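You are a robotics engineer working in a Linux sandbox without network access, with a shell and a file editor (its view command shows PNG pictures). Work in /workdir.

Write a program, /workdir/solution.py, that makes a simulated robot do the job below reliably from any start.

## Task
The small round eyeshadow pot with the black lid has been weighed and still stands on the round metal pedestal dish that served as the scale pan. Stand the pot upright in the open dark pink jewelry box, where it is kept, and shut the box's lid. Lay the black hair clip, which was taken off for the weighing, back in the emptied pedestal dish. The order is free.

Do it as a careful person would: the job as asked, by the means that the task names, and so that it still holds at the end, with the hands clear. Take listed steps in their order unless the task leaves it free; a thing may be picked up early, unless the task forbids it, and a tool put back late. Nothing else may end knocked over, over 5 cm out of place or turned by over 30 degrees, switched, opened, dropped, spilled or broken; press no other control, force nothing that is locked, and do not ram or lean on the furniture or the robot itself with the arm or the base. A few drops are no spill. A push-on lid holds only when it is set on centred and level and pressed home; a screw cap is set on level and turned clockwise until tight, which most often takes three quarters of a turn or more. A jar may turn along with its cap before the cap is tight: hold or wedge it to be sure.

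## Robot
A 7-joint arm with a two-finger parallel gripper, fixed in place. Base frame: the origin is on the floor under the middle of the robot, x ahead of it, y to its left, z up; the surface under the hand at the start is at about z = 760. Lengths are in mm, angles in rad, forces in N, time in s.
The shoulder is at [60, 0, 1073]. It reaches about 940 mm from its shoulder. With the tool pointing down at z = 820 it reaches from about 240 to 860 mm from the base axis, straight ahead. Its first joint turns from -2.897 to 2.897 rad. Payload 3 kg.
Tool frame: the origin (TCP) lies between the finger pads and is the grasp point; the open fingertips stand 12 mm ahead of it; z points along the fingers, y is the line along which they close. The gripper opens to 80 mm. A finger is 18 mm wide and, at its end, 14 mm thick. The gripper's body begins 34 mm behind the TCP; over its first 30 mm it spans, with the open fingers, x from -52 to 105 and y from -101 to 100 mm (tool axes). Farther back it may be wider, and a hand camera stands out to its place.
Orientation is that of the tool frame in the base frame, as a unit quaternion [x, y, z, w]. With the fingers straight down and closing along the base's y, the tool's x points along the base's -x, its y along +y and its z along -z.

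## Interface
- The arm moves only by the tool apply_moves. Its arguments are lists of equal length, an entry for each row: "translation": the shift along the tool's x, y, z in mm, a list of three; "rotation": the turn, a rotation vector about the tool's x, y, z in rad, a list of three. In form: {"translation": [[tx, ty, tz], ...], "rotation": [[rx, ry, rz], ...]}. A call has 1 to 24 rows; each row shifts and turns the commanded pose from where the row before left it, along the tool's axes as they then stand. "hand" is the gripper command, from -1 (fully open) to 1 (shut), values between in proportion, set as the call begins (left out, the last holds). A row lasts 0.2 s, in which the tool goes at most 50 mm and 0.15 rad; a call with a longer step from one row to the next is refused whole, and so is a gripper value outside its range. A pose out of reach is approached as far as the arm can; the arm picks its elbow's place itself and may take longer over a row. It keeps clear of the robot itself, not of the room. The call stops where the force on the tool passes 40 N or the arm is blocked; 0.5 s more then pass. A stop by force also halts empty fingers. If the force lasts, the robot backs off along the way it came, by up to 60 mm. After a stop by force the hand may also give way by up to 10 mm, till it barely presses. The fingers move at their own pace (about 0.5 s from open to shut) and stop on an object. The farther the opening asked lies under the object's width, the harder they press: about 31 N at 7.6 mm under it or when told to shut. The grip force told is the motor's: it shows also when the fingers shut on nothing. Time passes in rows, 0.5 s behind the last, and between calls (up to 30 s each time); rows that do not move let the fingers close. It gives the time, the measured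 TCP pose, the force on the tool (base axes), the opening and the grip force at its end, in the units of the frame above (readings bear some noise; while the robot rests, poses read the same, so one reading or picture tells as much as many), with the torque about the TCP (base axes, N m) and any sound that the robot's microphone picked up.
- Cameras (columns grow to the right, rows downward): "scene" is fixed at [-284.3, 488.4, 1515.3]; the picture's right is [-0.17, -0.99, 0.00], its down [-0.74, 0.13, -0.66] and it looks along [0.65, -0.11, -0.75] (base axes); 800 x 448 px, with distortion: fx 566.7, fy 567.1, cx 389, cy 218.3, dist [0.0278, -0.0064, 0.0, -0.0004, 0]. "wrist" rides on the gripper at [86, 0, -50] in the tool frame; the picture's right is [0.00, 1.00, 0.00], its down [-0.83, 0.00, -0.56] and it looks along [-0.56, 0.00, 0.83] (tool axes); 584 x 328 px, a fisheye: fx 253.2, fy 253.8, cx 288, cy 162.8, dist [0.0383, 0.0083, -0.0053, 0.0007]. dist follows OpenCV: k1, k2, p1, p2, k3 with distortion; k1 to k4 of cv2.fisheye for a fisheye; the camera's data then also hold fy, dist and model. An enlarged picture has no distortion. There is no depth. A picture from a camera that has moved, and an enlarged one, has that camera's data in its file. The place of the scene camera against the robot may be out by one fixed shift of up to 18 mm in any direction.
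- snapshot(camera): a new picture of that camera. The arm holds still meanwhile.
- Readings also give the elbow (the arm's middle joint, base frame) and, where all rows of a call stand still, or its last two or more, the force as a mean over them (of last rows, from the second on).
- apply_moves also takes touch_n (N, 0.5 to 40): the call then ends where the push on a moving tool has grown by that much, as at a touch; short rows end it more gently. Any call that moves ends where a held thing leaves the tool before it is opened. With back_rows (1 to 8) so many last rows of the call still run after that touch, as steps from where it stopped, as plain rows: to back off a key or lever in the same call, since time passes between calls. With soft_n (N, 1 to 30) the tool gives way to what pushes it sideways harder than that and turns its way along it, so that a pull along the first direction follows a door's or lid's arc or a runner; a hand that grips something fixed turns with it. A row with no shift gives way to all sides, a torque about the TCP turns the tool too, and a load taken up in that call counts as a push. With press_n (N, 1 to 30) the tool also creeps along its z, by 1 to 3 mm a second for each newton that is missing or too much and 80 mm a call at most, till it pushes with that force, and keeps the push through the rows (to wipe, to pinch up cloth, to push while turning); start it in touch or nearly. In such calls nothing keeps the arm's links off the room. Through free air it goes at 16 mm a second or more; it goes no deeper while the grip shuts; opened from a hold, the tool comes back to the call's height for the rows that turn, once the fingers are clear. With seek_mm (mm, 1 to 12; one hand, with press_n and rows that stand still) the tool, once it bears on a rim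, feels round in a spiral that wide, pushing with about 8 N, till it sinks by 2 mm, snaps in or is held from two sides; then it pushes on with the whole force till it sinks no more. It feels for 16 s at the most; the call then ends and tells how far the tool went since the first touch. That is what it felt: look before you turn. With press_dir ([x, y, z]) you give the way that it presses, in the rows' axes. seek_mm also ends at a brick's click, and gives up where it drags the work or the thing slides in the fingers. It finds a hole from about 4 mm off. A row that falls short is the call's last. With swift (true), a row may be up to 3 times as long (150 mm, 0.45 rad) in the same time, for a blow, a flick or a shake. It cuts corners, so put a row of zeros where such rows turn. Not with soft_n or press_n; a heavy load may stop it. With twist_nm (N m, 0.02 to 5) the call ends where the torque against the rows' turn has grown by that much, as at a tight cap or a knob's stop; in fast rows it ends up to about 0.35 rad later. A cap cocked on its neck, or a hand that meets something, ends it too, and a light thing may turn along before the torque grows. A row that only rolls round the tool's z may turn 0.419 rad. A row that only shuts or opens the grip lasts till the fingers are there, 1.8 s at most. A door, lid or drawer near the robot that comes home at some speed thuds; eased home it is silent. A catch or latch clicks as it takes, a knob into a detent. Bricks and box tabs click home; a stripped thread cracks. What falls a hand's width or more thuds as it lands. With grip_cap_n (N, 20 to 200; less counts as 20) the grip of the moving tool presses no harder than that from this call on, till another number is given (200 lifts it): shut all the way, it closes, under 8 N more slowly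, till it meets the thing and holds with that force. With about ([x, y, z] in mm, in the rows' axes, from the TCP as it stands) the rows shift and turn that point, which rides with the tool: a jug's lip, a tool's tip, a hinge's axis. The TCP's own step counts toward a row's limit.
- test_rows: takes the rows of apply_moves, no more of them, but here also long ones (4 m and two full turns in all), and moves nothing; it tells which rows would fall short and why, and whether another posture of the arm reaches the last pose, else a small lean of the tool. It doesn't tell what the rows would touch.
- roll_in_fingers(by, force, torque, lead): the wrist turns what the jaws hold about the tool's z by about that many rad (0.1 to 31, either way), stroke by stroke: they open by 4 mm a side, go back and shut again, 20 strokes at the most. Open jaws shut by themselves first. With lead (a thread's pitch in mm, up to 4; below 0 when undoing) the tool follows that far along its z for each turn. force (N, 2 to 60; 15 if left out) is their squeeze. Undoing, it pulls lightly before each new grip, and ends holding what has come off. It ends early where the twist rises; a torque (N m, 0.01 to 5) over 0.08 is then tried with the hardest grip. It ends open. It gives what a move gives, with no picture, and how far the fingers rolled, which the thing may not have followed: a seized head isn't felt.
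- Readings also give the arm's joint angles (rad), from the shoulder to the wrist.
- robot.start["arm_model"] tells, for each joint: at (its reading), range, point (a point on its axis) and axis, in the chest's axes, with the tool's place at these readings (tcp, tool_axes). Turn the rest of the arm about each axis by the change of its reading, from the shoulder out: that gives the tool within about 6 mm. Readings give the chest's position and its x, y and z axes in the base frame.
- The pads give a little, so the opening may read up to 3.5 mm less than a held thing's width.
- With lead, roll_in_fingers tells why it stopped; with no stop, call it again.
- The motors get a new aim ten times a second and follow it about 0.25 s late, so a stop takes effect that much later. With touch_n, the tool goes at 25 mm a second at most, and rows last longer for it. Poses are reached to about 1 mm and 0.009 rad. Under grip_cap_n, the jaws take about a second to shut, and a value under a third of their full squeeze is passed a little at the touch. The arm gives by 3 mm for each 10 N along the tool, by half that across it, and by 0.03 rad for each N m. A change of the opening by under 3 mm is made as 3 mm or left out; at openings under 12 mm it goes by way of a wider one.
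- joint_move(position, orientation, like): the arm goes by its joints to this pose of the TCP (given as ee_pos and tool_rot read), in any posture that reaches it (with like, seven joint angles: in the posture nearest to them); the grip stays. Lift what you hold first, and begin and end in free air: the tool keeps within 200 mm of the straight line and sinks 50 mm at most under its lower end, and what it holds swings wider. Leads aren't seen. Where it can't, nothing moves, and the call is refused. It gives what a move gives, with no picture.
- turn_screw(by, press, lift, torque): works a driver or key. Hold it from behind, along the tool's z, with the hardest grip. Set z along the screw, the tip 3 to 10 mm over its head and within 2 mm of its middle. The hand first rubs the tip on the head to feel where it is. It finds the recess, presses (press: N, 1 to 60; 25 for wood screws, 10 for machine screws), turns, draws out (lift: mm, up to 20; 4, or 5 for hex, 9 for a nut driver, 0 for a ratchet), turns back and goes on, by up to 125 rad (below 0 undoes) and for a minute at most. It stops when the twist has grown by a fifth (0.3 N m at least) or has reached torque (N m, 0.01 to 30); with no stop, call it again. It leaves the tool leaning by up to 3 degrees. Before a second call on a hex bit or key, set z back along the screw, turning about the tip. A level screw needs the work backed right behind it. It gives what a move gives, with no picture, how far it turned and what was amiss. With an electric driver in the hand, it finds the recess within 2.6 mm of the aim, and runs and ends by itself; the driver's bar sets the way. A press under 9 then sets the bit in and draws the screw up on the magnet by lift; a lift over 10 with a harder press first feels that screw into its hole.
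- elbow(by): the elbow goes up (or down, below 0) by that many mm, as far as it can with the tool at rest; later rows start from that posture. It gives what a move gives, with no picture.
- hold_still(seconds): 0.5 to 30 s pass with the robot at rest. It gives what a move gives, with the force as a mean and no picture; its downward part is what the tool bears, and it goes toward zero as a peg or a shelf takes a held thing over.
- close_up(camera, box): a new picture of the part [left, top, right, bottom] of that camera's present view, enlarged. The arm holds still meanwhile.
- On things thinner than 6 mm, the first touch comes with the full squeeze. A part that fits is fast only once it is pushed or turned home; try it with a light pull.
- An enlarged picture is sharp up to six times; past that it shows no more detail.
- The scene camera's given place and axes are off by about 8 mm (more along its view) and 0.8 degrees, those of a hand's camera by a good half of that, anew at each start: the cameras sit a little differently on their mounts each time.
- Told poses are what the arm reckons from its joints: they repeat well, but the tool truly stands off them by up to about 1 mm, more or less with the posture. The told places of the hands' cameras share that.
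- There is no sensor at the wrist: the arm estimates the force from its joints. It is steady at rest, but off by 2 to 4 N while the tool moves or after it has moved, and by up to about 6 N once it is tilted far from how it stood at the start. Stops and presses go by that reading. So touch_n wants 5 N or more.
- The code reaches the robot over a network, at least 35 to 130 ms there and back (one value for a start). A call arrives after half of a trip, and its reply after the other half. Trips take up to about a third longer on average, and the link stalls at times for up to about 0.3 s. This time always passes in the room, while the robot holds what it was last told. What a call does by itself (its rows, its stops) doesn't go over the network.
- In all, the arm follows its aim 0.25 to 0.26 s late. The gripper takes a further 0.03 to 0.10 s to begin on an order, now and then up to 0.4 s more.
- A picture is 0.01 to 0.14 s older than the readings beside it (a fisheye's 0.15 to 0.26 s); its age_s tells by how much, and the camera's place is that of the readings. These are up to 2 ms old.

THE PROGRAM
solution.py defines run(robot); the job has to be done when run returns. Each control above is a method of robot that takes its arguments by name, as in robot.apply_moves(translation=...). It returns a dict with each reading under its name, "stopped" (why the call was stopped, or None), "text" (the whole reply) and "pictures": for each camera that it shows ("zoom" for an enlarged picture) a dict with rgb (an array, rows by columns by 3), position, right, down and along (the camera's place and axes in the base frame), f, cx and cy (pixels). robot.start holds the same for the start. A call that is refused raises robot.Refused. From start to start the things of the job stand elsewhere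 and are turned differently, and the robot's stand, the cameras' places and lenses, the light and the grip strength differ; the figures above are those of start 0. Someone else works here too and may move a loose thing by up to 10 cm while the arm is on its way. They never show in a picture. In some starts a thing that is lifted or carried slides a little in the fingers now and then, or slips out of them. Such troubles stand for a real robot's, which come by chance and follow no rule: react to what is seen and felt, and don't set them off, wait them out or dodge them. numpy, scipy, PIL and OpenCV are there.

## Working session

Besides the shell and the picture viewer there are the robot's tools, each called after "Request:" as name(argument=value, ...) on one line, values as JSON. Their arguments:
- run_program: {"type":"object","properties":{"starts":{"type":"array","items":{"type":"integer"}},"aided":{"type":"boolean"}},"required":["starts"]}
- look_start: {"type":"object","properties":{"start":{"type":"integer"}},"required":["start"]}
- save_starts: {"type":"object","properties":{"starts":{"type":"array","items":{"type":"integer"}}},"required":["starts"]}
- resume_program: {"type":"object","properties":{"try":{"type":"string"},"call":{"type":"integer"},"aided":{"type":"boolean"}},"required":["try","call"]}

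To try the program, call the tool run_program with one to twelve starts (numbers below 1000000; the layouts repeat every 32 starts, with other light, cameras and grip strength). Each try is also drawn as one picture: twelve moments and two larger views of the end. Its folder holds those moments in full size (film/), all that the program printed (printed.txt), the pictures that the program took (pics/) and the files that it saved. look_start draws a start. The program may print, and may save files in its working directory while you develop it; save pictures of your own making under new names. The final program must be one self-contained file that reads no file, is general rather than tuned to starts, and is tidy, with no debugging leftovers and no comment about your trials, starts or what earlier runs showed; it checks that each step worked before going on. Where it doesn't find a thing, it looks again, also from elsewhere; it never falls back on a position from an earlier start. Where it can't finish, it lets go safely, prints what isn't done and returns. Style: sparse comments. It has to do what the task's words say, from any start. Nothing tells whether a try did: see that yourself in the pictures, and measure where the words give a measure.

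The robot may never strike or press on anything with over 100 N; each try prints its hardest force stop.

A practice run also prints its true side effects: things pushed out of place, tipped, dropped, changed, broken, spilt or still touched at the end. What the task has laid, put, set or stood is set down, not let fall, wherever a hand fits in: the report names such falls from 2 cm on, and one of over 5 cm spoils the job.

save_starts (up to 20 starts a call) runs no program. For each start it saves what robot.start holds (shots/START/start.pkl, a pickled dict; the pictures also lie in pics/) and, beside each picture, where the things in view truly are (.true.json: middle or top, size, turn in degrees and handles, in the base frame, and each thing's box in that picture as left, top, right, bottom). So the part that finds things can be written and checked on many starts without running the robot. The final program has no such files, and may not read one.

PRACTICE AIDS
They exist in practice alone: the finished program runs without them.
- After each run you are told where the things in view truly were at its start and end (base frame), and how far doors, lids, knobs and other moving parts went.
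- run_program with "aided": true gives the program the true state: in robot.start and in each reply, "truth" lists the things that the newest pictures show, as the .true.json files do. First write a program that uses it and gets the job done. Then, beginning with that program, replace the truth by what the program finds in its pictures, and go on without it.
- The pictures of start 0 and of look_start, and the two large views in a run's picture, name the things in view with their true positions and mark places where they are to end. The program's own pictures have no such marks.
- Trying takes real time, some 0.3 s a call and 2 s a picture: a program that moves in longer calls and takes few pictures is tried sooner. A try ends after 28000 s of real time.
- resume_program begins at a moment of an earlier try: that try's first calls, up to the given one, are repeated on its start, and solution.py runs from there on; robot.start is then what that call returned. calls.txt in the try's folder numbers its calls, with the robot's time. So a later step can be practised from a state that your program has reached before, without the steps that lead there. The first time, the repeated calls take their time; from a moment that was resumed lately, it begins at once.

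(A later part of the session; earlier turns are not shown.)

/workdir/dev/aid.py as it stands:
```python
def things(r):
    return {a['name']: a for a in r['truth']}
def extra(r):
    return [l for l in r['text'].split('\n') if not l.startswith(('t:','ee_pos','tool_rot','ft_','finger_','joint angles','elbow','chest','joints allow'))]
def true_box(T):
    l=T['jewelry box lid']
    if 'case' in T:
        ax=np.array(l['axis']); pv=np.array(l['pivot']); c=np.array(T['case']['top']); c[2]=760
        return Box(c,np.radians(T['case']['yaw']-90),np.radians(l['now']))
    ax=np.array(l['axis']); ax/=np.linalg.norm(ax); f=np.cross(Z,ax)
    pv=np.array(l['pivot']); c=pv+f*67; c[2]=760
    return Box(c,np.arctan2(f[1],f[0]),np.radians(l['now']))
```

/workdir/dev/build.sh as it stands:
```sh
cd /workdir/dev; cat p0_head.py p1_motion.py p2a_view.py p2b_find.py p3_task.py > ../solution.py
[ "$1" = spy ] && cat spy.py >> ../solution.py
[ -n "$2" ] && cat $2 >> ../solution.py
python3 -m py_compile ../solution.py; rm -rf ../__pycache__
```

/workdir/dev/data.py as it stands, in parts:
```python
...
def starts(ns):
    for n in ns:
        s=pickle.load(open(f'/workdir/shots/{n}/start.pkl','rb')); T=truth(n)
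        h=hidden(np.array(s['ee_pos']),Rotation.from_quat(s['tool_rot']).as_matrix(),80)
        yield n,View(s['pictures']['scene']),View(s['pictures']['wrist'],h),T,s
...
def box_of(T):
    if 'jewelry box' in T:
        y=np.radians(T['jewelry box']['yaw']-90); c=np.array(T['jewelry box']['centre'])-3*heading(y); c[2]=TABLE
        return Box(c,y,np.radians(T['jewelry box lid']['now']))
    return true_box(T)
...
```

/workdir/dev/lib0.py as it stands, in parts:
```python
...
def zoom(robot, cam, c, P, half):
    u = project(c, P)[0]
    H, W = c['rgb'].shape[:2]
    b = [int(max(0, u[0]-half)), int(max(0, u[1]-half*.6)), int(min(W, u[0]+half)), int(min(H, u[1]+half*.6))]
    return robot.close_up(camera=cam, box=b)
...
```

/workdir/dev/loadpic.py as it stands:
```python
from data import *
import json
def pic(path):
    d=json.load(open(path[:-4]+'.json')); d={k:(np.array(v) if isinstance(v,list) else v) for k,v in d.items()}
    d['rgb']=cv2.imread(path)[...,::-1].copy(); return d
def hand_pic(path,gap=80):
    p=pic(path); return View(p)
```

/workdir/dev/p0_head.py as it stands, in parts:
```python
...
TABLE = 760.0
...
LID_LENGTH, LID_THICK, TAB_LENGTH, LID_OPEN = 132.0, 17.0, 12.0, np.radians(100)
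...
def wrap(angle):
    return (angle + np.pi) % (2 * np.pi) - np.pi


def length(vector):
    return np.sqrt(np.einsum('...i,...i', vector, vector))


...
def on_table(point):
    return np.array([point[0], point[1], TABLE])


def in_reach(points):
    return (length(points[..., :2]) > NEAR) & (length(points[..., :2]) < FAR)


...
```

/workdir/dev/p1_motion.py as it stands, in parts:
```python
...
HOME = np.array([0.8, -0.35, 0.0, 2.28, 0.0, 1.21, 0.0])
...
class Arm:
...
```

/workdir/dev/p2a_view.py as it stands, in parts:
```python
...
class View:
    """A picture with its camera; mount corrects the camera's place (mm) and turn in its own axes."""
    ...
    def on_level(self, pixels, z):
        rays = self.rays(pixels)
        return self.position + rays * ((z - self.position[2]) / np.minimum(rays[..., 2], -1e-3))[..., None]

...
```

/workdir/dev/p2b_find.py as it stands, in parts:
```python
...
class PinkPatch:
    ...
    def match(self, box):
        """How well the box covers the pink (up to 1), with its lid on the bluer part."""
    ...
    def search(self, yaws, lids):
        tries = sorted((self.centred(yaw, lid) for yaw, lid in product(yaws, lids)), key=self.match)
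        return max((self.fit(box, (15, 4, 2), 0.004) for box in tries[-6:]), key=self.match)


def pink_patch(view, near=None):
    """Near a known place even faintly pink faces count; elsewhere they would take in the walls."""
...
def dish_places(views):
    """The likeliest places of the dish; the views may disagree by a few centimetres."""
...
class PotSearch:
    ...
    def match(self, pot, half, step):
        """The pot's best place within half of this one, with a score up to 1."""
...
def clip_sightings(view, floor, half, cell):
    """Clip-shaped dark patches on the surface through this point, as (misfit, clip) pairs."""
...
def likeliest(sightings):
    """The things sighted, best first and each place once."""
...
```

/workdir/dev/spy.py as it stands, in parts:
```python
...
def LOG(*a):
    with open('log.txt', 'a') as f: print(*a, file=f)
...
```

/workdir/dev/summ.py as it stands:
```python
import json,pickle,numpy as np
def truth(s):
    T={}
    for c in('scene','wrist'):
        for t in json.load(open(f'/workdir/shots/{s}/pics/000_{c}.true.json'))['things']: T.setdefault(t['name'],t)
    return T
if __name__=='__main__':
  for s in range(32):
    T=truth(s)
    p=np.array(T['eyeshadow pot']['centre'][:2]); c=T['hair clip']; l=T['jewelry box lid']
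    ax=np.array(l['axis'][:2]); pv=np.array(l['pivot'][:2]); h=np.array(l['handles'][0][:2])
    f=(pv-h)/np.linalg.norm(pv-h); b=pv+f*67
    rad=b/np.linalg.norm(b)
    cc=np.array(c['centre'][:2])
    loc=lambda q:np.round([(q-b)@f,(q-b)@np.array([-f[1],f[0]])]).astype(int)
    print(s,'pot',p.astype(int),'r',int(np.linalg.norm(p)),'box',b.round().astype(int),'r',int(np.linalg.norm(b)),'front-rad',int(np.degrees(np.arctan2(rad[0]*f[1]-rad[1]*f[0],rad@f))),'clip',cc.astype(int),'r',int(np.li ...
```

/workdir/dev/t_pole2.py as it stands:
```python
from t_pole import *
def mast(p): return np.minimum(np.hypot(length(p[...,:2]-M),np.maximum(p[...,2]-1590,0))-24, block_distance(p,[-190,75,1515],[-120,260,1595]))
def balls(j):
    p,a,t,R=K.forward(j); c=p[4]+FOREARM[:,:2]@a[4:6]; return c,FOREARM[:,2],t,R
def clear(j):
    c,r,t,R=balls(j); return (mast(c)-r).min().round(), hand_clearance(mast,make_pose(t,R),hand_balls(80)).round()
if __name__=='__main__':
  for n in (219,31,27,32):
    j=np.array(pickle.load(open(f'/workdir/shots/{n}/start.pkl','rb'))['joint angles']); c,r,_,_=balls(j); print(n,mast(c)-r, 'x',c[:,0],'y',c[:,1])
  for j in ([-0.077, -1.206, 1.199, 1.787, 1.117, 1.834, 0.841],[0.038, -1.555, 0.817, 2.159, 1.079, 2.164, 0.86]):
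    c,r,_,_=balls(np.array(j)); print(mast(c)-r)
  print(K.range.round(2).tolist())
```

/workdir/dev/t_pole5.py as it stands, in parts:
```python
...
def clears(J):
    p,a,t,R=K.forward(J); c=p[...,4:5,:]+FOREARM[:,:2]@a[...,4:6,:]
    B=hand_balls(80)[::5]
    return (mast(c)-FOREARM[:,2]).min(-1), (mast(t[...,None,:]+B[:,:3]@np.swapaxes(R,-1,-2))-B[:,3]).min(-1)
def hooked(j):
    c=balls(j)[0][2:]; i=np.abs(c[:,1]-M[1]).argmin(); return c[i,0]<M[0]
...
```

Request:
save_starts(starts=[1060,1061,1062,1063,1064,1065,1066,1067,1068,1069,1070,1071,1072,1073,1074,1075,1076,1077,1078,1079])

```text
shots/1060: start.pkl, pics/000_scene.true.json, pics/000_wrist.true.json
shots/1061: start.pkl, pics/000_scene.true.json, pics/000_wrist.true.json
shots/1062: start.pkl, pics/000_scene.true.json, pics/000_wrist.true.json
shots/1063: start.pkl, pics/000_scene.true.json, pics/000_wrist.true.json
shots/1064: start.pkl, pics/000_scene.true.json, pics/000_wrist.true.json
shots/1065: start.pkl, pics/000_scene.true.json, pics/000_wrist.true.json
shots/1066: start.pkl, pics/000_scene.true.json, pics/000_wrist.true.json
shots/1067: start.pkl, pics/000_scene.true.json, pics/000_wrist.true.json
shots/1068: start.pkl, pics/000_scene.true.json, pics/000_wrist.true.json
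shots/1069: start.pkl, pics/000_scene.true.json, pics/000_wrist.true.json
shots/1070: start.pkl, pics/000_scene.true.json, pics/000_wrist.true.json
shots/1071: start.pkl, pics/000_scene.true.json, pics/000_wrist.true.json
shots/1072: start.pkl, pics/000_scene.true.json, pics/000_wrist.true.json
shots/1073: start.pkl, pics/000_scene.true.json, pics/000_wrist.true.json
shots/1074: start.pkl, pics/000_scene.true.json, pics/000_wrist.true.json
shots/1075: start.pkl, pics/000_scene.true.json, pics/000_wrist.true.json
shots/1076: start.pkl, pics/000_scene.true.json, pics/000_wrist.true.json
shots/1077: start.pkl, pics/000_scene.true.json, pics/000_wrist.true.json
shots/1078: start.pkl, pics/000_scene.true.json, pics/000_wrist.true.json
shots/1079: start.pkl, pics/000_scene.true.json, pics/000_wrist.true.json
```

Request:
save_starts(starts=[1080,1081,1082,1083,1084,1085,1086,1087,1088,1089,1090,1091,1092,1093,1094,1095,1096,1097,1098,1099])

```text
shots/1080: start.pkl, pics/000_scene.true.json, pics/000_wrist.true.json
shots/1081: start.pkl, pics/000_scene.true.json, pics/000_wrist.true.json
shots/1082: start.pkl, pics/000_scene.true.json, pics/000_wrist.true.json
shots/1083: start.pkl, pics/000_scene.true.json, pics/000_wrist.true.json
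shots/1084: start.pkl, pics/000_scene.true.json, pics/000_wrist.true.json
shots/1085: start.pkl, pics/000_scene.true.json, pics/000_wrist.true.json
shots/1086: start.pkl, pics/000_scene.true.json, pics/000_wrist.true.json
shots/1087: start.pkl, pics/000_scene.true.json, pics/000_wrist.true.json
shots/1088: start.pkl, pics/000_scene.true.json, pics/000_wrist.true.json
shots/1089: start.pkl, pics/000_scene.true.json, pics/000_wrist.true.json
shots/1090: start.pkl, pics/000_scene.true.json, pics/000_wrist.true.json
shots/1091: start.pkl, pics/000_scene.true.json, pics/000_wrist.true.json
shots/1092: start.pkl, pics/000_scene.true.json, pics/000_wrist.true.json
shots/1093: start.pkl, pics/000_scene.true.json, pics/000_wrist.true.json
shots/1094: start.pkl, pics/000_scene.true.json, pics/000_wrist.true.json
shots/1095: start.pkl, pics/000_scene.true.json, pics/000_wrist.true.json
shots/1096: start.pkl, pics/000_scene.true.json, pics/000_wrist.true.json
shots/1097: start.pkl, pics/000_scene.true.json, pics/000_wrist.true.json
shots/1098: start.pkl, pics/000_scene.true.json, pics/000_wrist.true.json
shots/1099: start.pkl, pics/000_scene.true.json, pics/000_wrist.true.json
```

```bash
cd /workdir/dev; cat > t_pole7.py <<'EOF'
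from t_pole5 import *
R=[]
for f in glob.glob('/workdir/shots/*/start.pkl'):
    s=pickle.load(open(f,'rb')); p=np.array(s['ee_pos']); j=np.array(s['joint angles'])
    d=clears(j+np.linspace(0,1,21)[:,None]*(HOME-j))
    R.append((np.arctan2(p[1],p[0]-60),int(f.split('/')[-2]),p.round(),j,'hooked' if hooked(j) and d[0][0]<40 else '',d[0][0].round(),d[0].min().round(),d[1].min().round()))
R.sort(key=lambda r:-r[0]); print(len(R))
for r in R[:16]+R[-4:]: print('%.2f'%r[0],*r[1:])
J=np.array([r[3] for r in R]); P=np.array([r[2] for r in R]); print(J.min(0),J.max(0),P.min(0),P.max(0))
print('twisted, not near the mast'); 
for r in sorted([r for r in R if r[0]<=1.5],key=lambda r:-abs(r[3][2]))[:5]: print('%.2f'%r[0],*r[1:])
EOF
python3 t_pole7.py
```

```text
155
2.13 219 [-175.  371. 1211.] [ 1.17 -0.56  0.75  2.09  0.37  1.49  1.8 ] hooked -19.0 -61.0 73.0
2.12 1002 [-168.  374. 1224.] [ 0.66 -0.92  0.93  2.02  0.7   1.74  1.49] hooked 12.0 -50.0 77.0
2.11 1094 [-166.  375. 1224.] [ 0.67 -0.91  0.92  2.02  0.69  1.74  1.48] hooked 8.0 -50.0 79.0
2.08 1089 [-141.  362. 1224.] [ 0.94 -0.75  0.79  2.11  0.5   1.61  1.59] hooked -9.0 -64.0 65.0
2.04 335 [-122.  362. 1225.] [ 0.92 -0.78  0.76  2.13  0.51  1.62  1.54] hooked -17.0 -56.0 68.0
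2.01 27 [-158.  459. 1218.] [ 1.65 -0.18  0.33  1.88  0.06  1.43  1.97]  -11.0 -11.0 161.0
2.00 1063 [-151.  455. 1150.] [ 1.77 -0.19  0.22  2.08  0.04  1.25  1.97]  -4.0 -4.0 157.0
1.99 1077 [-146.  463. 1207.] [ 1.56 -0.19  0.39  1.92  0.07  1.4   1.93]  -7.0 -7.0 164.0
1.95 1085 [-125.  469. 1117.] [ 1.45 -0.18  0.47  2.13  0.09  1.17  1.88]  4.0 4.0 172.0
1.94 1000 [-122.  469. 1129.] [ 1.46 -0.19  0.45  2.11  0.09  1.2   1.87]  5.0 5.0 173.0
1.91 46 [ -98.  440. 1162.] [ 1.42 -0.33  0.44  2.15  0.14  1.29  1.79]  -11.0 -11.0 149.0
1.90 1008 [ -86.  432. 1164.] [ 1.4  -0.36  0.44  2.18  0.16  1.3   1.76]  -13.0 -13.0 146.0
1.86 32 [ -84.  478. 1136.] [ 0.86 -0.32  0.9   2.11  0.26  1.25  1.66]  -5.0 -5.0 190.0
1.86 1040 [ -70.  432. 1205.] [ 1.23 -0.41  0.53  2.09  0.21  1.42  1.68]  -13.0 -13.0 153.0
1.85 1 [ -70.  447. 1195.] [ 1.15 -0.38  0.6   2.07  0.21  1.39  1.67]  -7.0 -7.0 166.0
1.82 1049 [ -44.  400. 1166.] [ 1.23 -0.53  0.48  2.29  0.25  1.34  1.6 ]  -18.0 -18.0 138.0
-0.03 51 [ 415.   -9. 1160.] [ 0.01 -0.65 -0.02  2.45 -0.02  1.34 -0.01]  101.0 101.0 460.0
-0.12 1078 [ 448.  -46. 1194.] [-0.06 -0.53 -0.04  2.28 -0.02  1.4  -0.09]  121.0 121.0 460.0
-0.25 1033 [ 423.  -92. 1216.] [-0.17 -0.58 -0.06  2.26 -0.03  1.46 -0.22]  102.0 102.0 460.0
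-0.28 1080 [ 391.  -96. 1187.] [-0.18 -0.68 -0.07  2.4  -0.05  1.42 -0.24]  85.0 85.0 460.0
[-0.18 -0.92 -0.2   1.74 -0.1   1.16 -0.24] [ 1.77 -0.06  0.93  2.6   0.7   1.74  1.97] [-175.  -96. 1115.] [ 529.  544. 1225.]
twisted, not near the mast
0.94 1018 [ 264.  280. 1180.] [ 0.19 -0.82  0.54  2.4   0.39  1.49  0.55]  32.0 32.0 342.0
1.47 16 [ 105.  470. 1189.] [ 1.21 -0.29  0.23  2.07  0.07  1.35  1.42]  105.0 105.0 287.0
1.50 1014 [  88.  394. 1176.] [ 1.25 -0.53  0.2   2.32  0.1   1.35  1.4 ]  71.0 71.0 227.0
1.15 8 [ 220.  358. 1201.] [ 1.41 -0.54 -0.2   2.26 -0.1   1.42  1.25]  171.0 154.0 333.0
1.50 1055 [  90.  390. 1192.] [ 1.24 -0.55  0.2   2.28  0.1   1.4   1.4 ]  70.0 70.0 226.0
```

```bash
cd /workdir/dev; bash build.sh; awk 'length>118{print FILENAME": "FNR": "length}' ../solution.py
```

```text
(no output)
```

Request:
run_program(starts=[335,219,1002,1089,1094,1049,1063], aided=false)

```text
start 335: the program ran to its end; ended at 180 s after 90 calls; force stops 0; side effects: none; picture: runs/063_start335/film.png
truly, at the start (base frame, mm): eyeshadow pot middle [443.0, 391.0, 844.0], turned -45.0 degrees; jewelry box lid middle [191.0, 630.0, 910.0], turned to 100.0 degrees (shut 0.0, open 100.0); hair clip middle [161.0, 571.0, 764.0], turned -26.0 degrees; clip stand top [443.0, 391.0, 834.0], turned -45.0 degrees
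truly, at the end (base frame, mm): jewelry box lid middle [207.0, 715.0, 854.0], turned to -0.0 degrees (shut 0.0, open 100.0); hair clip middle [446.0, 388.0, 838.0], turned -59.0 degrees; clip stand top [443.0, 391.0, 834.0], turned -45.0 degrees; black hair clip arm middle [446.0, 388.0, 840.0], turned to -0.0 degrees (shut 0.0, open 24.0); pedestal dish middle [443.0, 391.0, 807.0], turned -45.0 degrees; mirror head middle [738.0, 574.0, 1088.0], turned to -0.0 degrees (shut 0.0, open 180.0); bangle middle [507.0, 639.0, 765.0], turned -45.0 degrees; mirror light knob middle [695.0, 524.0, 790.0], turned to 0.0 degrees (shut 0.0, open 120.0); paper tissue middle [731.0, 425.0, 762.0], its own corners [[644.0, 429.0, 762.0], [688.0, 346.0, 760.0], [820.0, 416.0, 760.0], [772.0, 503.0, 760.0]], 100% lying open; swatch card middle [725.0, 287.0, 760.0], turned -39.0 degrees; makeup mirror middle [738.0, 574.0, 929.0], turned -45.0 degrees
truly, parts that move: jewelry box lid turns from 0 (shut) to 100 (open) degrees: 100 at the start, -0 to 100 on the way, -0 at the end; mirror head turns from 0 (shut) to 180 (open) degrees: -0 at the start, -0 to -0 on the way, -0 at the end; black hair clip arm turns from 0 (shut) to 24 (open) degrees: -0 at the start, -0 to -0 on the way, -0 at the end; mirror light knob turns from 0 (shut) to 120 (open) degrees: 0 at the start, 0 to 0 on the way, 0 at the end; gold hair clip arm turns from 0 (shut) to 24 (open) degrees: -0 at the start, -0 to -0 on the way, -0 at the end; palette lid turns from 0 (shut) to 135 (open) degrees: -0 at the start, -0 to -0 on the way, -0 at the end
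lay_clip: the fingers did not get hold of the thing

start 219: the program ran to its end; ended at 155 s after 76 calls; force stops 0; side effects: none; picture: runs/063_start219/film.png
truly, at the start (base frame, mm): eyeshadow pot middle [392.0, 449.0, 844.0], turned -45.0 degrees; case top [34.0, 759.0, 765.0], turned 8.0 degrees; jewelry box lid middle [21.0, 845.0, 910.0], turned to 100.0 degrees (shut 0.0, open 100.0); hair clip middle [375.0, 317.0, 764.0], turned -101.0 degrees; clip stand top [392.0, 449.0, 834.0], turned -45.0 degrees
truly, at the end (base frame, mm): jewelry box lid middle [34.0, 759.0, 854.0], turned to -0.0 degrees (shut 0.0, open 100.0); hair clip middle [395.0, 445.0, 838.0], turned -86.0 degrees; clip stand top [392.0, 449.0, 834.0], turned -45.0 degrees; black hair clip arm middle [395.0, 446.0, 840.0], turned to -0.0 degrees (shut 0.0, open 24.0); pedestal dish middle [392.0, 449.0, 807.0], turned -45.0 degrees; bangle middle [456.0, 697.0, 765.0], turned -45.0 degrees; mirror head middle [774.0, 610.0, 1088.0], turned to -0.0 degrees (shut 0.0, open 180.0); mirror light knob middle [730.0, 559.0, 790.0], turned to 0.0 degrees (shut 0.0, open 120.0)
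truly, parts that move: jewelry box lid turns from 0 (shut) to 100 (open) degrees: 100 at the start, -0 to 100 on the way, -0 at the end; black hair clip arm turns from 0 (shut) to 24 (open) degrees: -0 at the start, -0 to -0 on the way, -0 at the end; mirror head turns from 0 (shut) to 180 (open) degrees: -0 at the start, -0 to -0 on the way, -0 at the end; mirror light knob turns from 0 (shut) to 120 (open) degrees: 0 at the start, 0 to 0 on the way, 0 at the end

start 1002: the program ran to its end; ended at 160 s after 76 calls; force stops 0; side effects: none; picture: runs/063_start1002/film.png
truly, at the start (base frame, mm): eyeshadow pot middle [375.0, 503.0, 844.0], turned -45.0 degrees; case top [47.0, 757.0, 765.0], turned -151.0 degrees; jewelry box lid middle [88.0, 681.0, 910.0], turned to 100.0 degrees (shut 0.0, open 100.0); hair clip middle [163.0, 461.0, 764.0], turned 53.0 degrees; clip stand top [375.0, 503.0, 834.0], turned -45.0 degrees
truly, at the end (base frame, mm): jewelry box lid middle [47.0, 757.0, 854.0], turned to -0.0 degrees (shut 0.0, open 100.0); hair clip middle [373.0, 501.0, 838.0], turned 54.0 degrees; clip stand top [375.0, 503.0, 834.0], turned -45.0 degrees; black hair clip arm middle [372.0, 500.0, 840.0], turned to -0.0 degrees (shut 0.0, open 24.0); pedestal dish middle [375.0, 503.0, 807.0], turned -45.0 degrees; mirror head middle [703.0, 610.0, 1088.0], turned to -0.0 degrees (shut 0.0, open 180.0); bangle middle [439.0, 750.0, 765.0], turned -45.0 degrees; mirror light knob middle [660.0, 559.0, 790.0], turned to 0.0 degrees (shut 0.0, open 120.0); makeup mirror middle [703.0, 610.0, 929.0], turned -45.0 degrees; paper tissue middle [696.0, 460.0, 762.0], its own corners [[609.0, 464.0, 762.0], [652.0, 382.0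, 760.0], [785.0, 452.0, 760.0], [737.0, 539.0, 760.0]], 100% lying open
truly, parts that move: jewelry box lid turns from 0 (shut) to 100 (open) degrees: 100 at the start, -0 to 100 on the way, -0 at the end; mirror head turns from 0 (shut) to 180 (open) degrees: -0 at the start, -0 to -0 on the way, -0 at the end; black hair clip arm turns from 0 (shut) to 24 (open) degrees: -0 at the start, -0 to -0 on the way, -0 at the end; mirror light knob turns from 0 (shut) to 120 (open) degrees: 0 at the start, 0 to 0 on the way, 0 at the end; gold hair clip arm turns from 0 (shut) to 24 (open) degrees: -0 at the start, -0 to -0 on the way, -0 at the end

start 1089: the program ran to its end; ended at 162 s after 81 calls; force stops 0; side effects: none; picture: runs/063_start1089/film.png
truly, at the start (base frame, mm): eyeshadow pot middle [441.0, 426.0, 844.0], turned -45.0 degrees; case top [97.0, 718.0, 765.0], turned -42.0 degrees; jewelry box lid middle [155.0, 782.0, 910.0], turned to 100.0 degrees (shut 0.0, open 100.0); hair clip middle [421.0, 562.0, 764.0], turned -117.0 degrees; clip stand top [441.0, 426.0, 834.0], turned -45.0 degrees
truly, at the end (base frame, mm): jewelry box lid middle [97.0, 718.0, 854.0], turned to -0.0 degrees (shut 0.0, open 100.0); hair clip middle [442.0, 427.0, 838.0], turned -177.0 degrees; clip stand top [441.0, 426.0, 834.0], turned -45.0 degrees; black hair clip arm middle [442.0, 427.0, 840.0], turned to -0.0 degrees (shut 0.0, open 24.0); pedestal dish middle [441.0, 426.0, 807.0], turned -45.0 degrees; bangle middle [504.0, 674.0, 765.0], turned -45.0 degrees; mirror head middle [809.0, 574.0, 1088.0], turned to -0.0 degrees (shut 0.0, open 180.0); mirror light knob middle [766.0, 524.0, 790.0], turned to 0.0 degrees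 (shut 0.0, open 120.0)
truly, parts that move: jewelry box lid turns from 0 (shut) to 100 (open) degrees: 100 at the start, -0 to 100 on the way, -0 at the end; black hair clip arm turns from 0 (shut) to 24 (open) degrees: -0 at the start, -0 to -0 on the way, -0 at the end; mirror head turns from 0 (shut) to 180 (open) degrees: -0 at the start, -0 to -0 on the way, -0 at the end; mirror light knob turns from 0 (shut) to 120 (open) degrees: 0 at the start, 0 to 0 on the way, 0 at the end; gold hair clip arm turns from 0 (shut) to 24 (open) degrees: -0 at the start, -0 to -0 on the way, -0 at the end

start 1094: the program ran to its end; ended at 164 s after 80 calls; force stops 0; side effects: none; picture: runs/063_start1094/film.png
truly, at the start (base frame, mm): eyeshadow pot middle [415.0, 472.0, 844.0], turned -45.0 degrees; case top [52.0, 639.0, 765.0], turned 179.0 degrees; jewelry box lid middle [50.0, 552.0, 910.0], turned to 100.0 degrees (shut 0.0, open 100.0); hair clip middle [315.0, 529.0, 764.0], turned 22.0 degrees; clip stand top [415.0, 472.0, 834.0], turned -45.0 degrees
truly, at the end (base frame, mm): jewelry box lid middle [52.0, 639.0, 854.0], turned to -0.0 degrees (shut 0.0, open 100.0); hair clip middle [414.0, 471.0, 838.0], turned 13.0 degrees; clip stand top [415.0, 472.0, 834.0], turned -45.0 degrees; black hair clip arm middle [414.0, 471.0, 840.0], turned to -0.0 degrees (shut 0.0, open 24.0); pedestal dish middle [415.0, 472.0, 807.0], turned -45.0 degrees; bangle middle [479.0, 719.0, 765.0], turned -45.0 degrees; mirror light knob middle [695.0, 524.0, 790.0], turned to 0.0 degrees (shut 0.0, open 120.0); makeup mirror middle [738.0, 574.0, 929.0], turned -45.0 degrees; paper tissue middle [731.0, 425.0, 762.0], its own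 corners [[644.0, 429.0, 762.0], [688.0, 346.0, 760.0], [820.0, 416.0, 760.0], [772.0, 503.0, 760.0]], 100% lying open
truly, parts that move: jewelry box lid turns from 0 (shut) to 100 (open) degrees: 100 at the start, -0 to 100 on the way, -0 at the end; black hair clip arm turns from 0 (shut) to 24 (open) degrees: -0 at the start, -0 to -0 on the way, -0 at the end; mirror head turns from 0 (shut) to 180 (open) degrees: -0 at the start, -0 to -0 on the way, -0 at the end; mirror light knob turns from 0 (shut) to 120 (open) degrees: 0 at the start, 0 to 0 on the way, 0 at the end; gold hair clip arm turns from 0 (shut) to 24 (open) degrees: -0 at the start, -0 to -0 on the way, -0 at the end

start 1049: the program ran to its end; ended at 206 s after 96 calls; force stops 0; side effects: none; picture: runs/063_start1049/film.png
truly, at the start (base frame, mm): eyeshadow pot middle [420.0, 415.0, 844.0], turned -45.0 degrees; case top [72.0, 593.0, 765.0], turned 168.0 degrees; jewelry box lid middle [53.0, 508.0, 910.0], turned to 100.0 degrees (shut 0.0, open 100.0); hair clip middle [259.0, 414.0, 764.0], turned -135.0 degrees; clip stand top [420.0, 415.0, 834.0], turned -45.0 degrees; jewelry box middle [73.0, 596.0, 802.0], turned 168.0 degrees
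truly, at the end (base frame, mm): jewelry box lid middle [72.0, 593.0, 854.0], turned to -0.0 degrees (shut 0.0, open 100.0); hair clip middle [418.0, 412.0, 838.0], turned -142.0 degrees; clip stand top [420.0, 415.0, 834.0], turned -45.0 degrees; black hair clip arm middle [418.0, 412.0, 840.0], turned to -0.0 degrees (shut 0.0, open 24.0); pedestal dish middle [420.0, 415.0, 807.0], turned -45.0 degrees; bangle middle [483.0, 662.0, 765.0], turned -45.0 degrees; mirror light knob middle [695.0, 524.0, 790.0], turned to 0.0 degrees (shut 0.0, open 120.0); paper tissue middle [731.0, 425.0, 762.0], its own corners [[644.0, 429.0, 762.0], [687.0, 347.0, 760.0], [820.0, 417.0, 760.0], [772.0, 504.0, 760.0]], 100% lying open; makeup mirror middle [738.0, 575.0, 929.0], turned -45.0 degrees; swatch card middle [724.0, 287.0, 760.0], turned -39.0 degrees
truly, parts that move: jewelry box lid turns from 0 (shut) to 100 (open) degrees: 100 at the start, -0 to 100 on the way, -0 at the end; black hair clip arm turns from 0 (shut) to 24 (open) degrees: -0 at the start, -0 to -0 on the way, -0 at the end; mirror head turns from 0 (shut) to 180 (open) degrees: -0 at the start, -0 to -0 on the way, -0 at the end; mirror light knob turns from 0 (shut) to 120 (open) degrees: 0 at the start, 0 to 0 on the way, 0 at the end; palette lid turns from 0 (shut) to 135 (open) degrees: -0 at the start, -0 to -0 on the way, -0 at the end
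lay_clip: the fingers did not get hold of the thing

start 1063: the program ran to its end; ended at 173 s after 93 calls; force stops 0; side effects: none; picture: runs/063_start1063/film.png
truly, at the start (base frame, mm): eyeshadow pot middle [413.0, 421.0, 844.0], turned -45.0 degrees; case top [181.0, 723.0, 765.0], turned 7.0 degrees; jewelry box lid middle [170.0, 809.0, 910.0], turned to 100.0 degrees (shut 0.0, open 100.0); hair clip middle [385.0, 547.0, 764.0], turned -78.0 degrees; clip stand top [413.0, 421.0, 834.0], turned -45.0 degrees
truly, at the end (base frame, mm): jewelry box lid middle [181.0, 722.0, 854.0], turned to -0.0 degrees (shut 0.0, open 100.0); hair clip middle [414.0, 419.0, 838.0], turned -90.0 degrees; clip stand top [413.0, 421.0, 834.0], turned -45.0 degrees; black hair clip arm middle [414.0, 419.0, 840.0], turned to -0.0 degrees (shut 0.0, open 24.0); pedestal dish middle [413.0, 421.0, 807.0], turned -45.0 degrees; mirror head middle [738.0, 575.0, 1088.0], turned to -0.0 degrees (shut 0.0, open 180.0); bangle middle [477.0, 668.0, 765.0], turned -45.0 degrees; mirror light knob middle [695.0, 524.0, 790.0], turned to 0.0 degrees (shut 0.0, open 120.0); paper tissue middle [731.0, 425.0, 762.0], its own corners [[644.0, 429.0, 762.0], [687.0, 347.0, 760.0], [820.0, 417.0, 760.0], [772.0, 504.0, 760.0]], 100% lying open; makeup mirror middle [738.0, 575.0, 929.0], turned -45.0 degrees; swatch card middle [724.0, 287.0, 760.0], turned -39.0 degrees
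truly, parts that move: jewelry box lid turns from 0 (shut) to 100 (open) degrees: 100 at the start, -0 to 100 on the way, -0 at the end; black hair clip arm turns from 0 (shut) to 24 (open) degrees: -0 at the start, -0 to -0 on the way, -0 at the end; mirror head turns from 0 (shut) to 180 (open) degrees: -0 at the start, -0 to -0 on the way, -0 at the end; mirror light knob turns from 0 (shut) to 120 (open) degrees: 0 at the start, 0 to 0 on the way, 0 at the end; gold hair clip arm turns from 0 (shut) to 24 (open) degrees: -0 at the start, -0 to -0 on the way, -0 at the end; silver hair clip arm turns from 0 (shut) to 24 (open) degrees: -0 at the start, -0 to -0 on the way, -0 at the end
lay_clip: the fingers did not get hold of the thing
```

```bash
cd /workdir; grep -l "did not get hold" runs/04[0-9]_*/printed.txt runs/05[6-9]_*/printed.txt runs/06*/printed.txt | tr '\n' ' '; echo; grep -h -B4 -A8 "close_on TROUBLE" runs/049_start0/log.txt runs/049_start14/log.txt | cut -c1-150; cd dev; cat > x_hold.py <<'EOF'
_sg = Arm.set_gap
def set_gap(self, gap):
    r = _sg(self, gap); LOG(f'[{SPY.n}] set_gap {gap} -> {r} stopped {self.reply["stopped"]} f {self.reply["ft_force"]} at {self.position}'); return r
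Arm.set_gap = set_gap
EOF
bash build.sh spy x_hold.py
```

```text
runs/040_start304/printed.txt runs/040_start308/printed.txt runs/041_start301/printed.txt runs/046_start312/printed.txt runs/046_start322/printed.txt runs/049_start0/printed.txt runs/049_start14/printed.txt runs/049_start19/printed.txt runs/049_start24/printed.txt runs/056_start333/printed.txt runs/063_start1049/printed.txt runs/063_start1063/printed.txt runs/063_start335/printed.txt 
[94 t182] see_clip [319.6 290.1 763.5] 18
[97 t186] see_clip [319.8 290.3 763.5] 18
call 99 stopped in row 10: the force on the tool changed by as much as was asked; the commanded pose now lies on the r
[99 t194] lower short 0.5 at [320.  290.5 772.5] [-172.2    0.1    0.2] gap 36.0 f [-1.4, -0.7, 2.8]
[102 t199] close_on TROUBLE the fingers did not get hold of the thing
[102 t199] lay_clip TROUBLE the fingers did not get hold of the thing
[105 t204] see_dish [427.  407.8] 62
[108 t213] see_dish [427.1 407.5] 59
[112 t217] see_clip [355.6 241.9 763.5] 19
[115 t222] see_clip [356.5 243.5 763.5] 18
call 117 stopped in row 12: the force on the tool changed by as much as was asked; the commanded pose now lies on the r
[117 t230] lower short 0.5 at [357.2 243.3 772.5] [18.9  0.  -0. ] gap 36.0 f [-0.7, -0.1, 0.5]
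[118 t232] close_on 10.2 z 772.5
--
[90 t172] see_clip [228.5 514.9 763.5] 93
[93 t178] see_clip [227.4 516.1 763.5] 92
call 95 stopped in row 11: the force on the tool changed by as much as was asked; the commanded pose now lies on the r
[95 t186] lower short 0.3 at [227.9 517.1 774.1] [92.5 11.8  0.6] gap 36.0 f [0.7, -0.4, 0.9]
[98 t192] close_on TROUBLE the fingers did not get hold of the thing
[98 t192] lay_clip TROUBLE the fingers did not get hold of the thing
[101 t197] see_dish [385.  379.2] 71
[103 t202] see_dish [385.2 379.4] 70
[107 t205] see_clip [279.8 473.  763.5] 94
[110 t210] see_clip [279.1 473.9 763.5] 92
call 112 stopped in row 12: the force on the tool changed by as much as was asked; the commanded pose now lies on the r
[112 t219] lower short 0.2 at [278.9 473.5 774. ] [-88.  -12.   -0.5] gap 36.0 f [0.6, -0.8, 2.0]
[113 t220] close_on 10.2 z 774.0
```

Request:
run_program(starts=[335,1049,1063], aided=true)

```text
start 335: the program ran to its end; ended at 257 s after 124 calls; force stops 1, the hardest at 40 N; side effects: none; picture: runs/064_start335/film.png
truly, at the start (base frame, mm): eyeshadow pot middle [443.0, 391.0, 844.0], turned -45.0 degrees; jewelry box lid middle [191.0, 630.0, 910.0], turned to 100.0 degrees (shut 0.0, open 100.0); hair clip middle [161.0, 571.0, 764.0], turned -26.0 degrees; clip stand top [443.0, 391.0, 834.0], turned -45.0 degrees
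truly, at the end (base frame, mm): jewelry box lid middle [207.0, 715.0, 854.0], turned to -0.0 degrees (shut 0.0, open 100.0); hair clip middle [448.0, 387.0, 838.0], turned -51.0 degrees; clip stand top [445.0, 392.0, 834.0], turned -45.0 degrees; black hair clip arm middle [448.0, 387.0, 840.0], turned to -0.0 degrees (shut 0.0, open 24.0); pedestal dish middle [445.0, 392.0, 807.0], turned -45.0 degrees; mirror head middle [738.0, 574.0, 1088.0], turned to -0.0 degrees (shut 0.0, open 180.0); bangle middle [507.0, 639.0, 765.0], turned -45.0 degrees; mirror light knob middle [695.0, 524.0, 790.0], turned to 0.0 degrees (shut 0.0, open 120.0); paper tissue middle [731.0, 425.0, 762.0], its own corners [[644.0, 429.0, 762.0], [688.0, 346.0, 760.0], [820.0, 416.0, 760.0], [772.0, 503.0, 760.0]], 100% lying open; swatch card middle [725.0, 287.0, 760.0], turned -39.0 degrees; makeup mirror middle [738.0, 574.0, 929.0], turned -45.0 degrees
truly, parts that move: jewelry box lid turns from 0 (shut) to 100 (open) degrees: 100 at the start, -0 to 100 on the way, -0 at the end; mirror head turns from 0 (shut) to 180 (open) degrees: -0 at the start, -0 to -0 on the way, -0 at the end; black hair clip arm turns from 0 (shut) to 24 (open) degrees: -0 at the start, -0 to -0 on the way, -0 at the end; mirror light knob turns from 0 (shut) to 120 (open) degrees: 0 at the start, 0 to 0 on the way, 0 at the end; gold hair clip arm turns from 0 (shut) to 24 (open) degrees: -0 at the start, -0 to -0 on the way, -0 at the end; palette lid turns from 0 (shut) to 135 (open) degrees: -0 at the start, -0 to -0 on the way, -0 at the end
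stow_pot: the arm stopped on its way (stopped in row 17: the held thing left the tool; the commanded pose is now the measured one)

start 1049: the program ran to its end; ended at 179 s after 86 calls; force stops 0; side effects: none; picture: runs/064_start1049/film.png
truly, at the start (base frame, mm): eyeshadow pot middle [420.0, 415.0, 844.0], turned -45.0 degrees; case top [72.0, 593.0, 765.0], turned 168.0 degrees; jewelry box lid middle [53.0, 508.0, 910.0], turned to 100.0 degrees (shut 0.0, open 100.0); hair clip middle [259.0, 414.0, 764.0], turned -135.0 degrees; clip stand top [420.0, 415.0, 834.0], turned -45.0 degrees; jewelry box middle [73.0, 596.0, 802.0], turned 168.0 degrees
truly, at the end (base frame, mm): jewelry box lid middle [72.0, 593.0, 854.0], turned to -0.0 degrees (shut 0.0, open 100.0); hair clip middle [418.0, 415.0, 838.0], turned -134.0 degrees; clip stand top [420.0, 415.0, 834.0], turned -45.0 degrees; black hair clip arm middle [418.0, 415.0, 840.0], turned to -0.0 degrees (shut 0.0, open 24.0); pedestal dish middle [420.0, 415.0, 807.0], turned -45.0 degrees; bangle middle [483.0, 662.0, 765.0], turned -45.0 degrees; mirror light knob middle [695.0, 524.0, 790.0], turned to 0.0 degrees (shut 0.0, open 120.0); paper tissue middle [731.0, 425.0, 762.0], its own corners [[644.0, 429.0, 762.0], [687.0, 347.0, 760.0], [820.0, 417.0, 760.0], [772.0, 504.0, 760.0]], 100% lying open; makeup mirror middle [738.0, 575.0, 929.0], turned -45.0 degrees; swatch card middle [724.0, 287.0, 760.0], turned -39.0 degrees
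truly, parts that move: jewelry box lid turns from 0 (shut) to 100 (open) degrees: 100 at the start, -0 to 100 on the way, -0 at the end; black hair clip arm turns from 0 (shut) to 24 (open) degrees: -0 at the start, -0 to -0 on the way, -0 at the end; mirror head turns from 0 (shut) to 180 (open) degrees: -0 at the start, -0 to -0 on the way, -0 at the end; mirror light knob turns from 0 (shut) to 120 (open) degrees: 0 at the start, 0 to 0 on the way, 0 at the end; palette lid turns from 0 (shut) to 135 (open) degrees: -0 at the start, -0 to -0 on the way, -0 at the end
stow_pot: the thing slipped out of the fingers

start 1063: the program ran to its end; ended at 145 s after 76 calls; force stops 0; side effects: none; picture: runs/064_start1063/film.png
truly, at the start (base frame, mm): eyeshadow pot middle [413.0, 421.0, 844.0], turned -45.0 degrees; case top [181.0, 723.0, 765.0], turned 7.0 degrees; jewelry box lid middle [170.0, 809.0, 910.0], turned to 100.0 degrees (shut 0.0, open 100.0); hair clip middle [385.0, 547.0, 764.0], turned -78.0 degrees; clip stand top [413.0, 421.0, 834.0], turned -45.0 degrees
truly, at the end (base frame, mm): case top [181.0, 723.0, 765.0], turned 7.0 degrees; jewelry box lid middle [181.0, 722.0, 854.0], turned to -0.0 degrees (shut 0.0, open 100.0); hair clip middle [412.0, 421.0, 838.0], turned -8.0 degrees; clip stand top [413.0, 421.0, 834.0], turned -45.0 degrees; black hair clip arm middle [412.0, 421.0, 840.0], turned to -0.0 degrees (shut 0.0, open 24.0); pedestal dish middle [413.0, 421.0, 807.0], turned -45.0 degrees; mirror head middle [738.0, 575.0, 1088.0], turned to -0.0 degrees (shut 0.0, open 180.0); bangle middle [477.0, 668.0, 765.0], turned -45.0 degrees; mirror light knob middle [695.0, 524.0, 790.0],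 turned to 0.0 degrees (shut 0.0, open 120.0); paper tissue middle [731.0, 425.0, 762.0], its own corners [[644.0, 429.0, 762.0], [687.0, 347.0, 760.0], [820.0, 417.0, 760.0], [772.0, 504.0, 760.0]], 100% lying open; makeup mirror middle [738.0, 575.0, 929.0], turned -45.0 degrees; swatch card middle [724.0, 287.0, 760.0], turned -39.0 degrees
truly, parts that move: jewelry box lid turns from 0 (shut) to 100 (open) degrees: 100 at the start, -0 to 100 on the way, -0 at the end; black hair clip arm turns from 0 (shut) to 24 (open) degrees: -0 at the start, -0 to -0 on the way, -0 at the end; mirror head turns from 0 (shut) to 180 (open) degrees: -0 at the start, -0 to -0 on the way, -0 at the end; mirror light knob turns from 0 (shut) to 120 (open) degrees: 0 at the start, 0 to 0 on the way, 0 at the end; gold hair clip arm turns from 0 (shut) to 24 (open) degrees: -0 at the start, -0 to -0 on the way, -0 at the end; silver hair clip arm turns from 0 (shut) to 24 (open) degrees: -0 at the start, -0 to -0 on the way, -0 at the end
```

```bash
cd /workdir/dev; cat > t_cm.py <<'EOF'
from loadpic import *
for r in ('063_start335','063_start1049','063_start1063'):
    out=[]
    for f in sorted(glob.glob(f'/workdir/runs/{r}/pics/*zoom.png'))[-9:]:
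        v=View(pic(f)); s=likeliest(clip_sightings(v,on_table(v.on_level(v.size/2,TABLE+3)),60,.6))
        if s: out.append(s[0].centre[:2].round().tolist())
    print(r,out)
EOF
python3 t_cm.py; grep -vE "see_dish|box_from|check_box|changed by" ../runs/064_start335/log.txt | cut -c1-190 | head -48
```

```text
063_start335 [[166.0, 571.0], [164.0, 575.0], [158.0, 578.0], [164.0, 576.0]]
063_start1049 [[266.0, 411.0], [261.0, 422.0], [305.0, 389.0], [309.0, 379.0]]
063_start1063 [[389.0, 550.0], [383.0, 545.0], [297.0, 536.0], [298.0, 540.0]]
[20 t35] survey [443.8 391.9] [4.1 1.1 1.2] [-0.1  0.2  0.1]
[22 t40] find_pot Pot(centre=array([443.8, 392.5, 846.5]), up=array([0., 0., 1.]))
[23] set_gap 59.0 -> 58.9 stopped None f [-0.5, -1.8, -0.2] at [ 443.   391.3 1034.3]
[25 t47] see_pot Pot(centre=array([442.2, 393.3, 846.5]), up=array([0., 0., 1.]))
[27 t54] lower short -0.7 at [442.2 394.  859.3] [120.    6.1   3.5] gap 58.9 f [-1.1, -2.2, 0.5]
[28] set_gap 0 -> 44.4 stopped None f [-0.9, -2.1, 0.5] at [442.2 394.  859.3]
[28 t55] close_on 44.4 z 859.3
call 30 heard: thud
call 30 stopped in row 17: the held thing left the tool; the commanded pose is now the measured one
[30 t62] stow_pot TROUBLE the arm stopped on its way (stopped in row 17: the held thing left the tool; the commanded pose is now the measured one)
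[57 t112] find_pot Pot(centre=array([335.6, 679.6, 772.5]), up=array([-0., -0., -1.]))
[58] set_gap 59.0 -> 58.6 stopped None f [-2.1, -2.2, 0.9] at [338.6 539.8 951.5]
[60 t118] see_pot Pot(centre=array([334. , 681.2, 772.5]), up=array([-0., -0., -1.]))
[62 t125] lower short 0.6 at [334.4 682.  786.6] [170.    5.2  29.5] gap 58.6 f [1.6, -2.2, -2.2]
[63] set_gap 0 -> 41.8 stopped None f [1.7, -2.3, -2.0] at [334.4 682.1 786.7]
[63 t126] close_on 41.8 z 786.7
[67 t140] lower short -1.2 at [432.2 399.2 860. ] [150.1 -24.9 -43.7] gap 41.8 f [0.0, 0.6, 0.9]
[68] set_gap 59.0 -> 58.9 stopped None f [0.0, 0.7, -0.4] at [432.2 399.2 860. ]
[69 t143] stow_pot False
[72 t147] find_pot Pot(centre=array([424.3, 408.3, 846.5]), up=array([0., 0., 1.]))
[73] set_gap 59.0 -> 58.9 stopped None f [-1.9, 0.3, -1.2] at [ 237.8  663.7 1050. ]
[75 t157] see_pot Pot(centre=array([422.7, 409.1, 846.5]), up=array([0., 0., 1.]))
[77 t163] lower short 0.6 at [422.  408.7 860.6] [140.    4.5   5.4] gap 58.9 f [-0.2, -2.0, -1.6]
[78] set_gap 0 -> 43.8 stopped None f [-0.1, -1.8, -1.5] at [422.  408.7 860.6]
[78 t165] close_on 43.8 z 860.6
[83 t180] lower short 0.9 at [181.6 743.2 806.2] [-100.6   -3.8   15. ] gap 43.8 f [0.6, -2.5, -1.7]
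[84] set_gap 55 -> 54.8 stopped None f [0.8, -2.4, -1.2] at [181.6 743.2 806.3]
[85 t185] stow_pot False
[88 t190] find_pot Pot(centre=array([174.3, 745. , 777.5]), up=array([0., 0., 1.]))
[88 t190] stow_pot True
[89] set_gap 0 -> 0.0 stopped None f [-0.5, -1.2, -2.5] at [ 240.   665.6 1050.1]
[96 t208] shut_lid False
[97] set_gap 0 -> 0.0 stopped None f [-2.1, -2.6, -2.2] at [253.2 706.8 995. ]
call 103 heard: click
[103 t221] lower short 0.3 at [217.6 763.1 874.3] [79.1  0.1 -0.2] gap 0.0 f [-0.1, -1.3, 3.2]
[104 t223] shut_lid True
[108 t226] see_clip [161.2 573.2 763.5] 154
[109] set_gap 36.0 -> 36.0 stopped None f [0.0, -1.7, -1.8] at [160.  577.2 932.9]
[111 t230] see_clip [159.6 574.3 763.5] 154
[113 t238] lower short 0.3 at [159.  574.3 774.1] [114.4  10.8   4.9] gap 36.0 f [1.0, -2.5, -3.0]
[114] set_gap 0 -> 10.1 stopped None f [1.4, -2.3, -3.5] at [158.9 574.3 774.1]
[114 t239] close_on 10.1 z 774.1
call 119 stopped in row 12: the force on the tool passed its limit at 40 N (the readings are from after the stop); the 
[119 t251] lower short -0.0 at [444.5 391.3 848.1] [129.2   9.2   7.7] gap 10.1 f [-0.7, -2.6, -2.4]
[120] set_gap 24.1 -> 24.1 stopped None f [-0.4, -2.0, -2.3] at [444.5 391.5 848.1]
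[121 t254] lay_clip False
[123 t257] lay_clip True
cpu 26.457236553 calls 123
```

```bash
cd /workdir/dev; cat > t_first.py <<'EOF'
from data import *
from multiprocessing import Pool
def one(n):
    (_,sv,wv,_,s),=starts([n]); T=truth(n%32); b=box_of(T); d=np.array([*T['eyeshadow pot']['centre'][:2],760.])
    ds=[round(length(p-d)) for p in dish_places([sv,wv])]; bs=[]
    for v in (sv,wv):
        p=pink_patch(v)
        if p is None: bs.append(None); continue
        x=p.search(np.radians(np.arange(0,360,15)),[LID_OPEN])
        if p.match(x)<.6 or not in_reach(x.foot): bs.append(None); continue
        bs.append((round(length(x.foot-b.foot)),round(np.degrees(wrap(x.yaw-b.yaw))))); break
    return n,ds,bs
with Pool(2) as p: R=p.map(one,range(1000,1100))
bad=[r for r in R if not r[1] or r[1][0]>50 or r[2][-1] is None or r[2][-1][0]>60 or abs(r[2][-1][1])>20]
print(len(R),len(bad)); [print(r) for r in bad]
EOF
time python3 t_first.py
```

```text
100 2
(1059, [190, 12], [(15, -1)])
(1091, [197], [(10, 0)])
real	0m35.400s
user	1m6.453s
sys	0m1.477s
```

```bash
cd /workdir/dev; bash build.sh; grep -cE "SPY|LOG" ../solution.py; md5sum ../solution.py
```

```text
0
a94ea495b28b5a5ba7b955036cb2aa61  ../solution.py
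```

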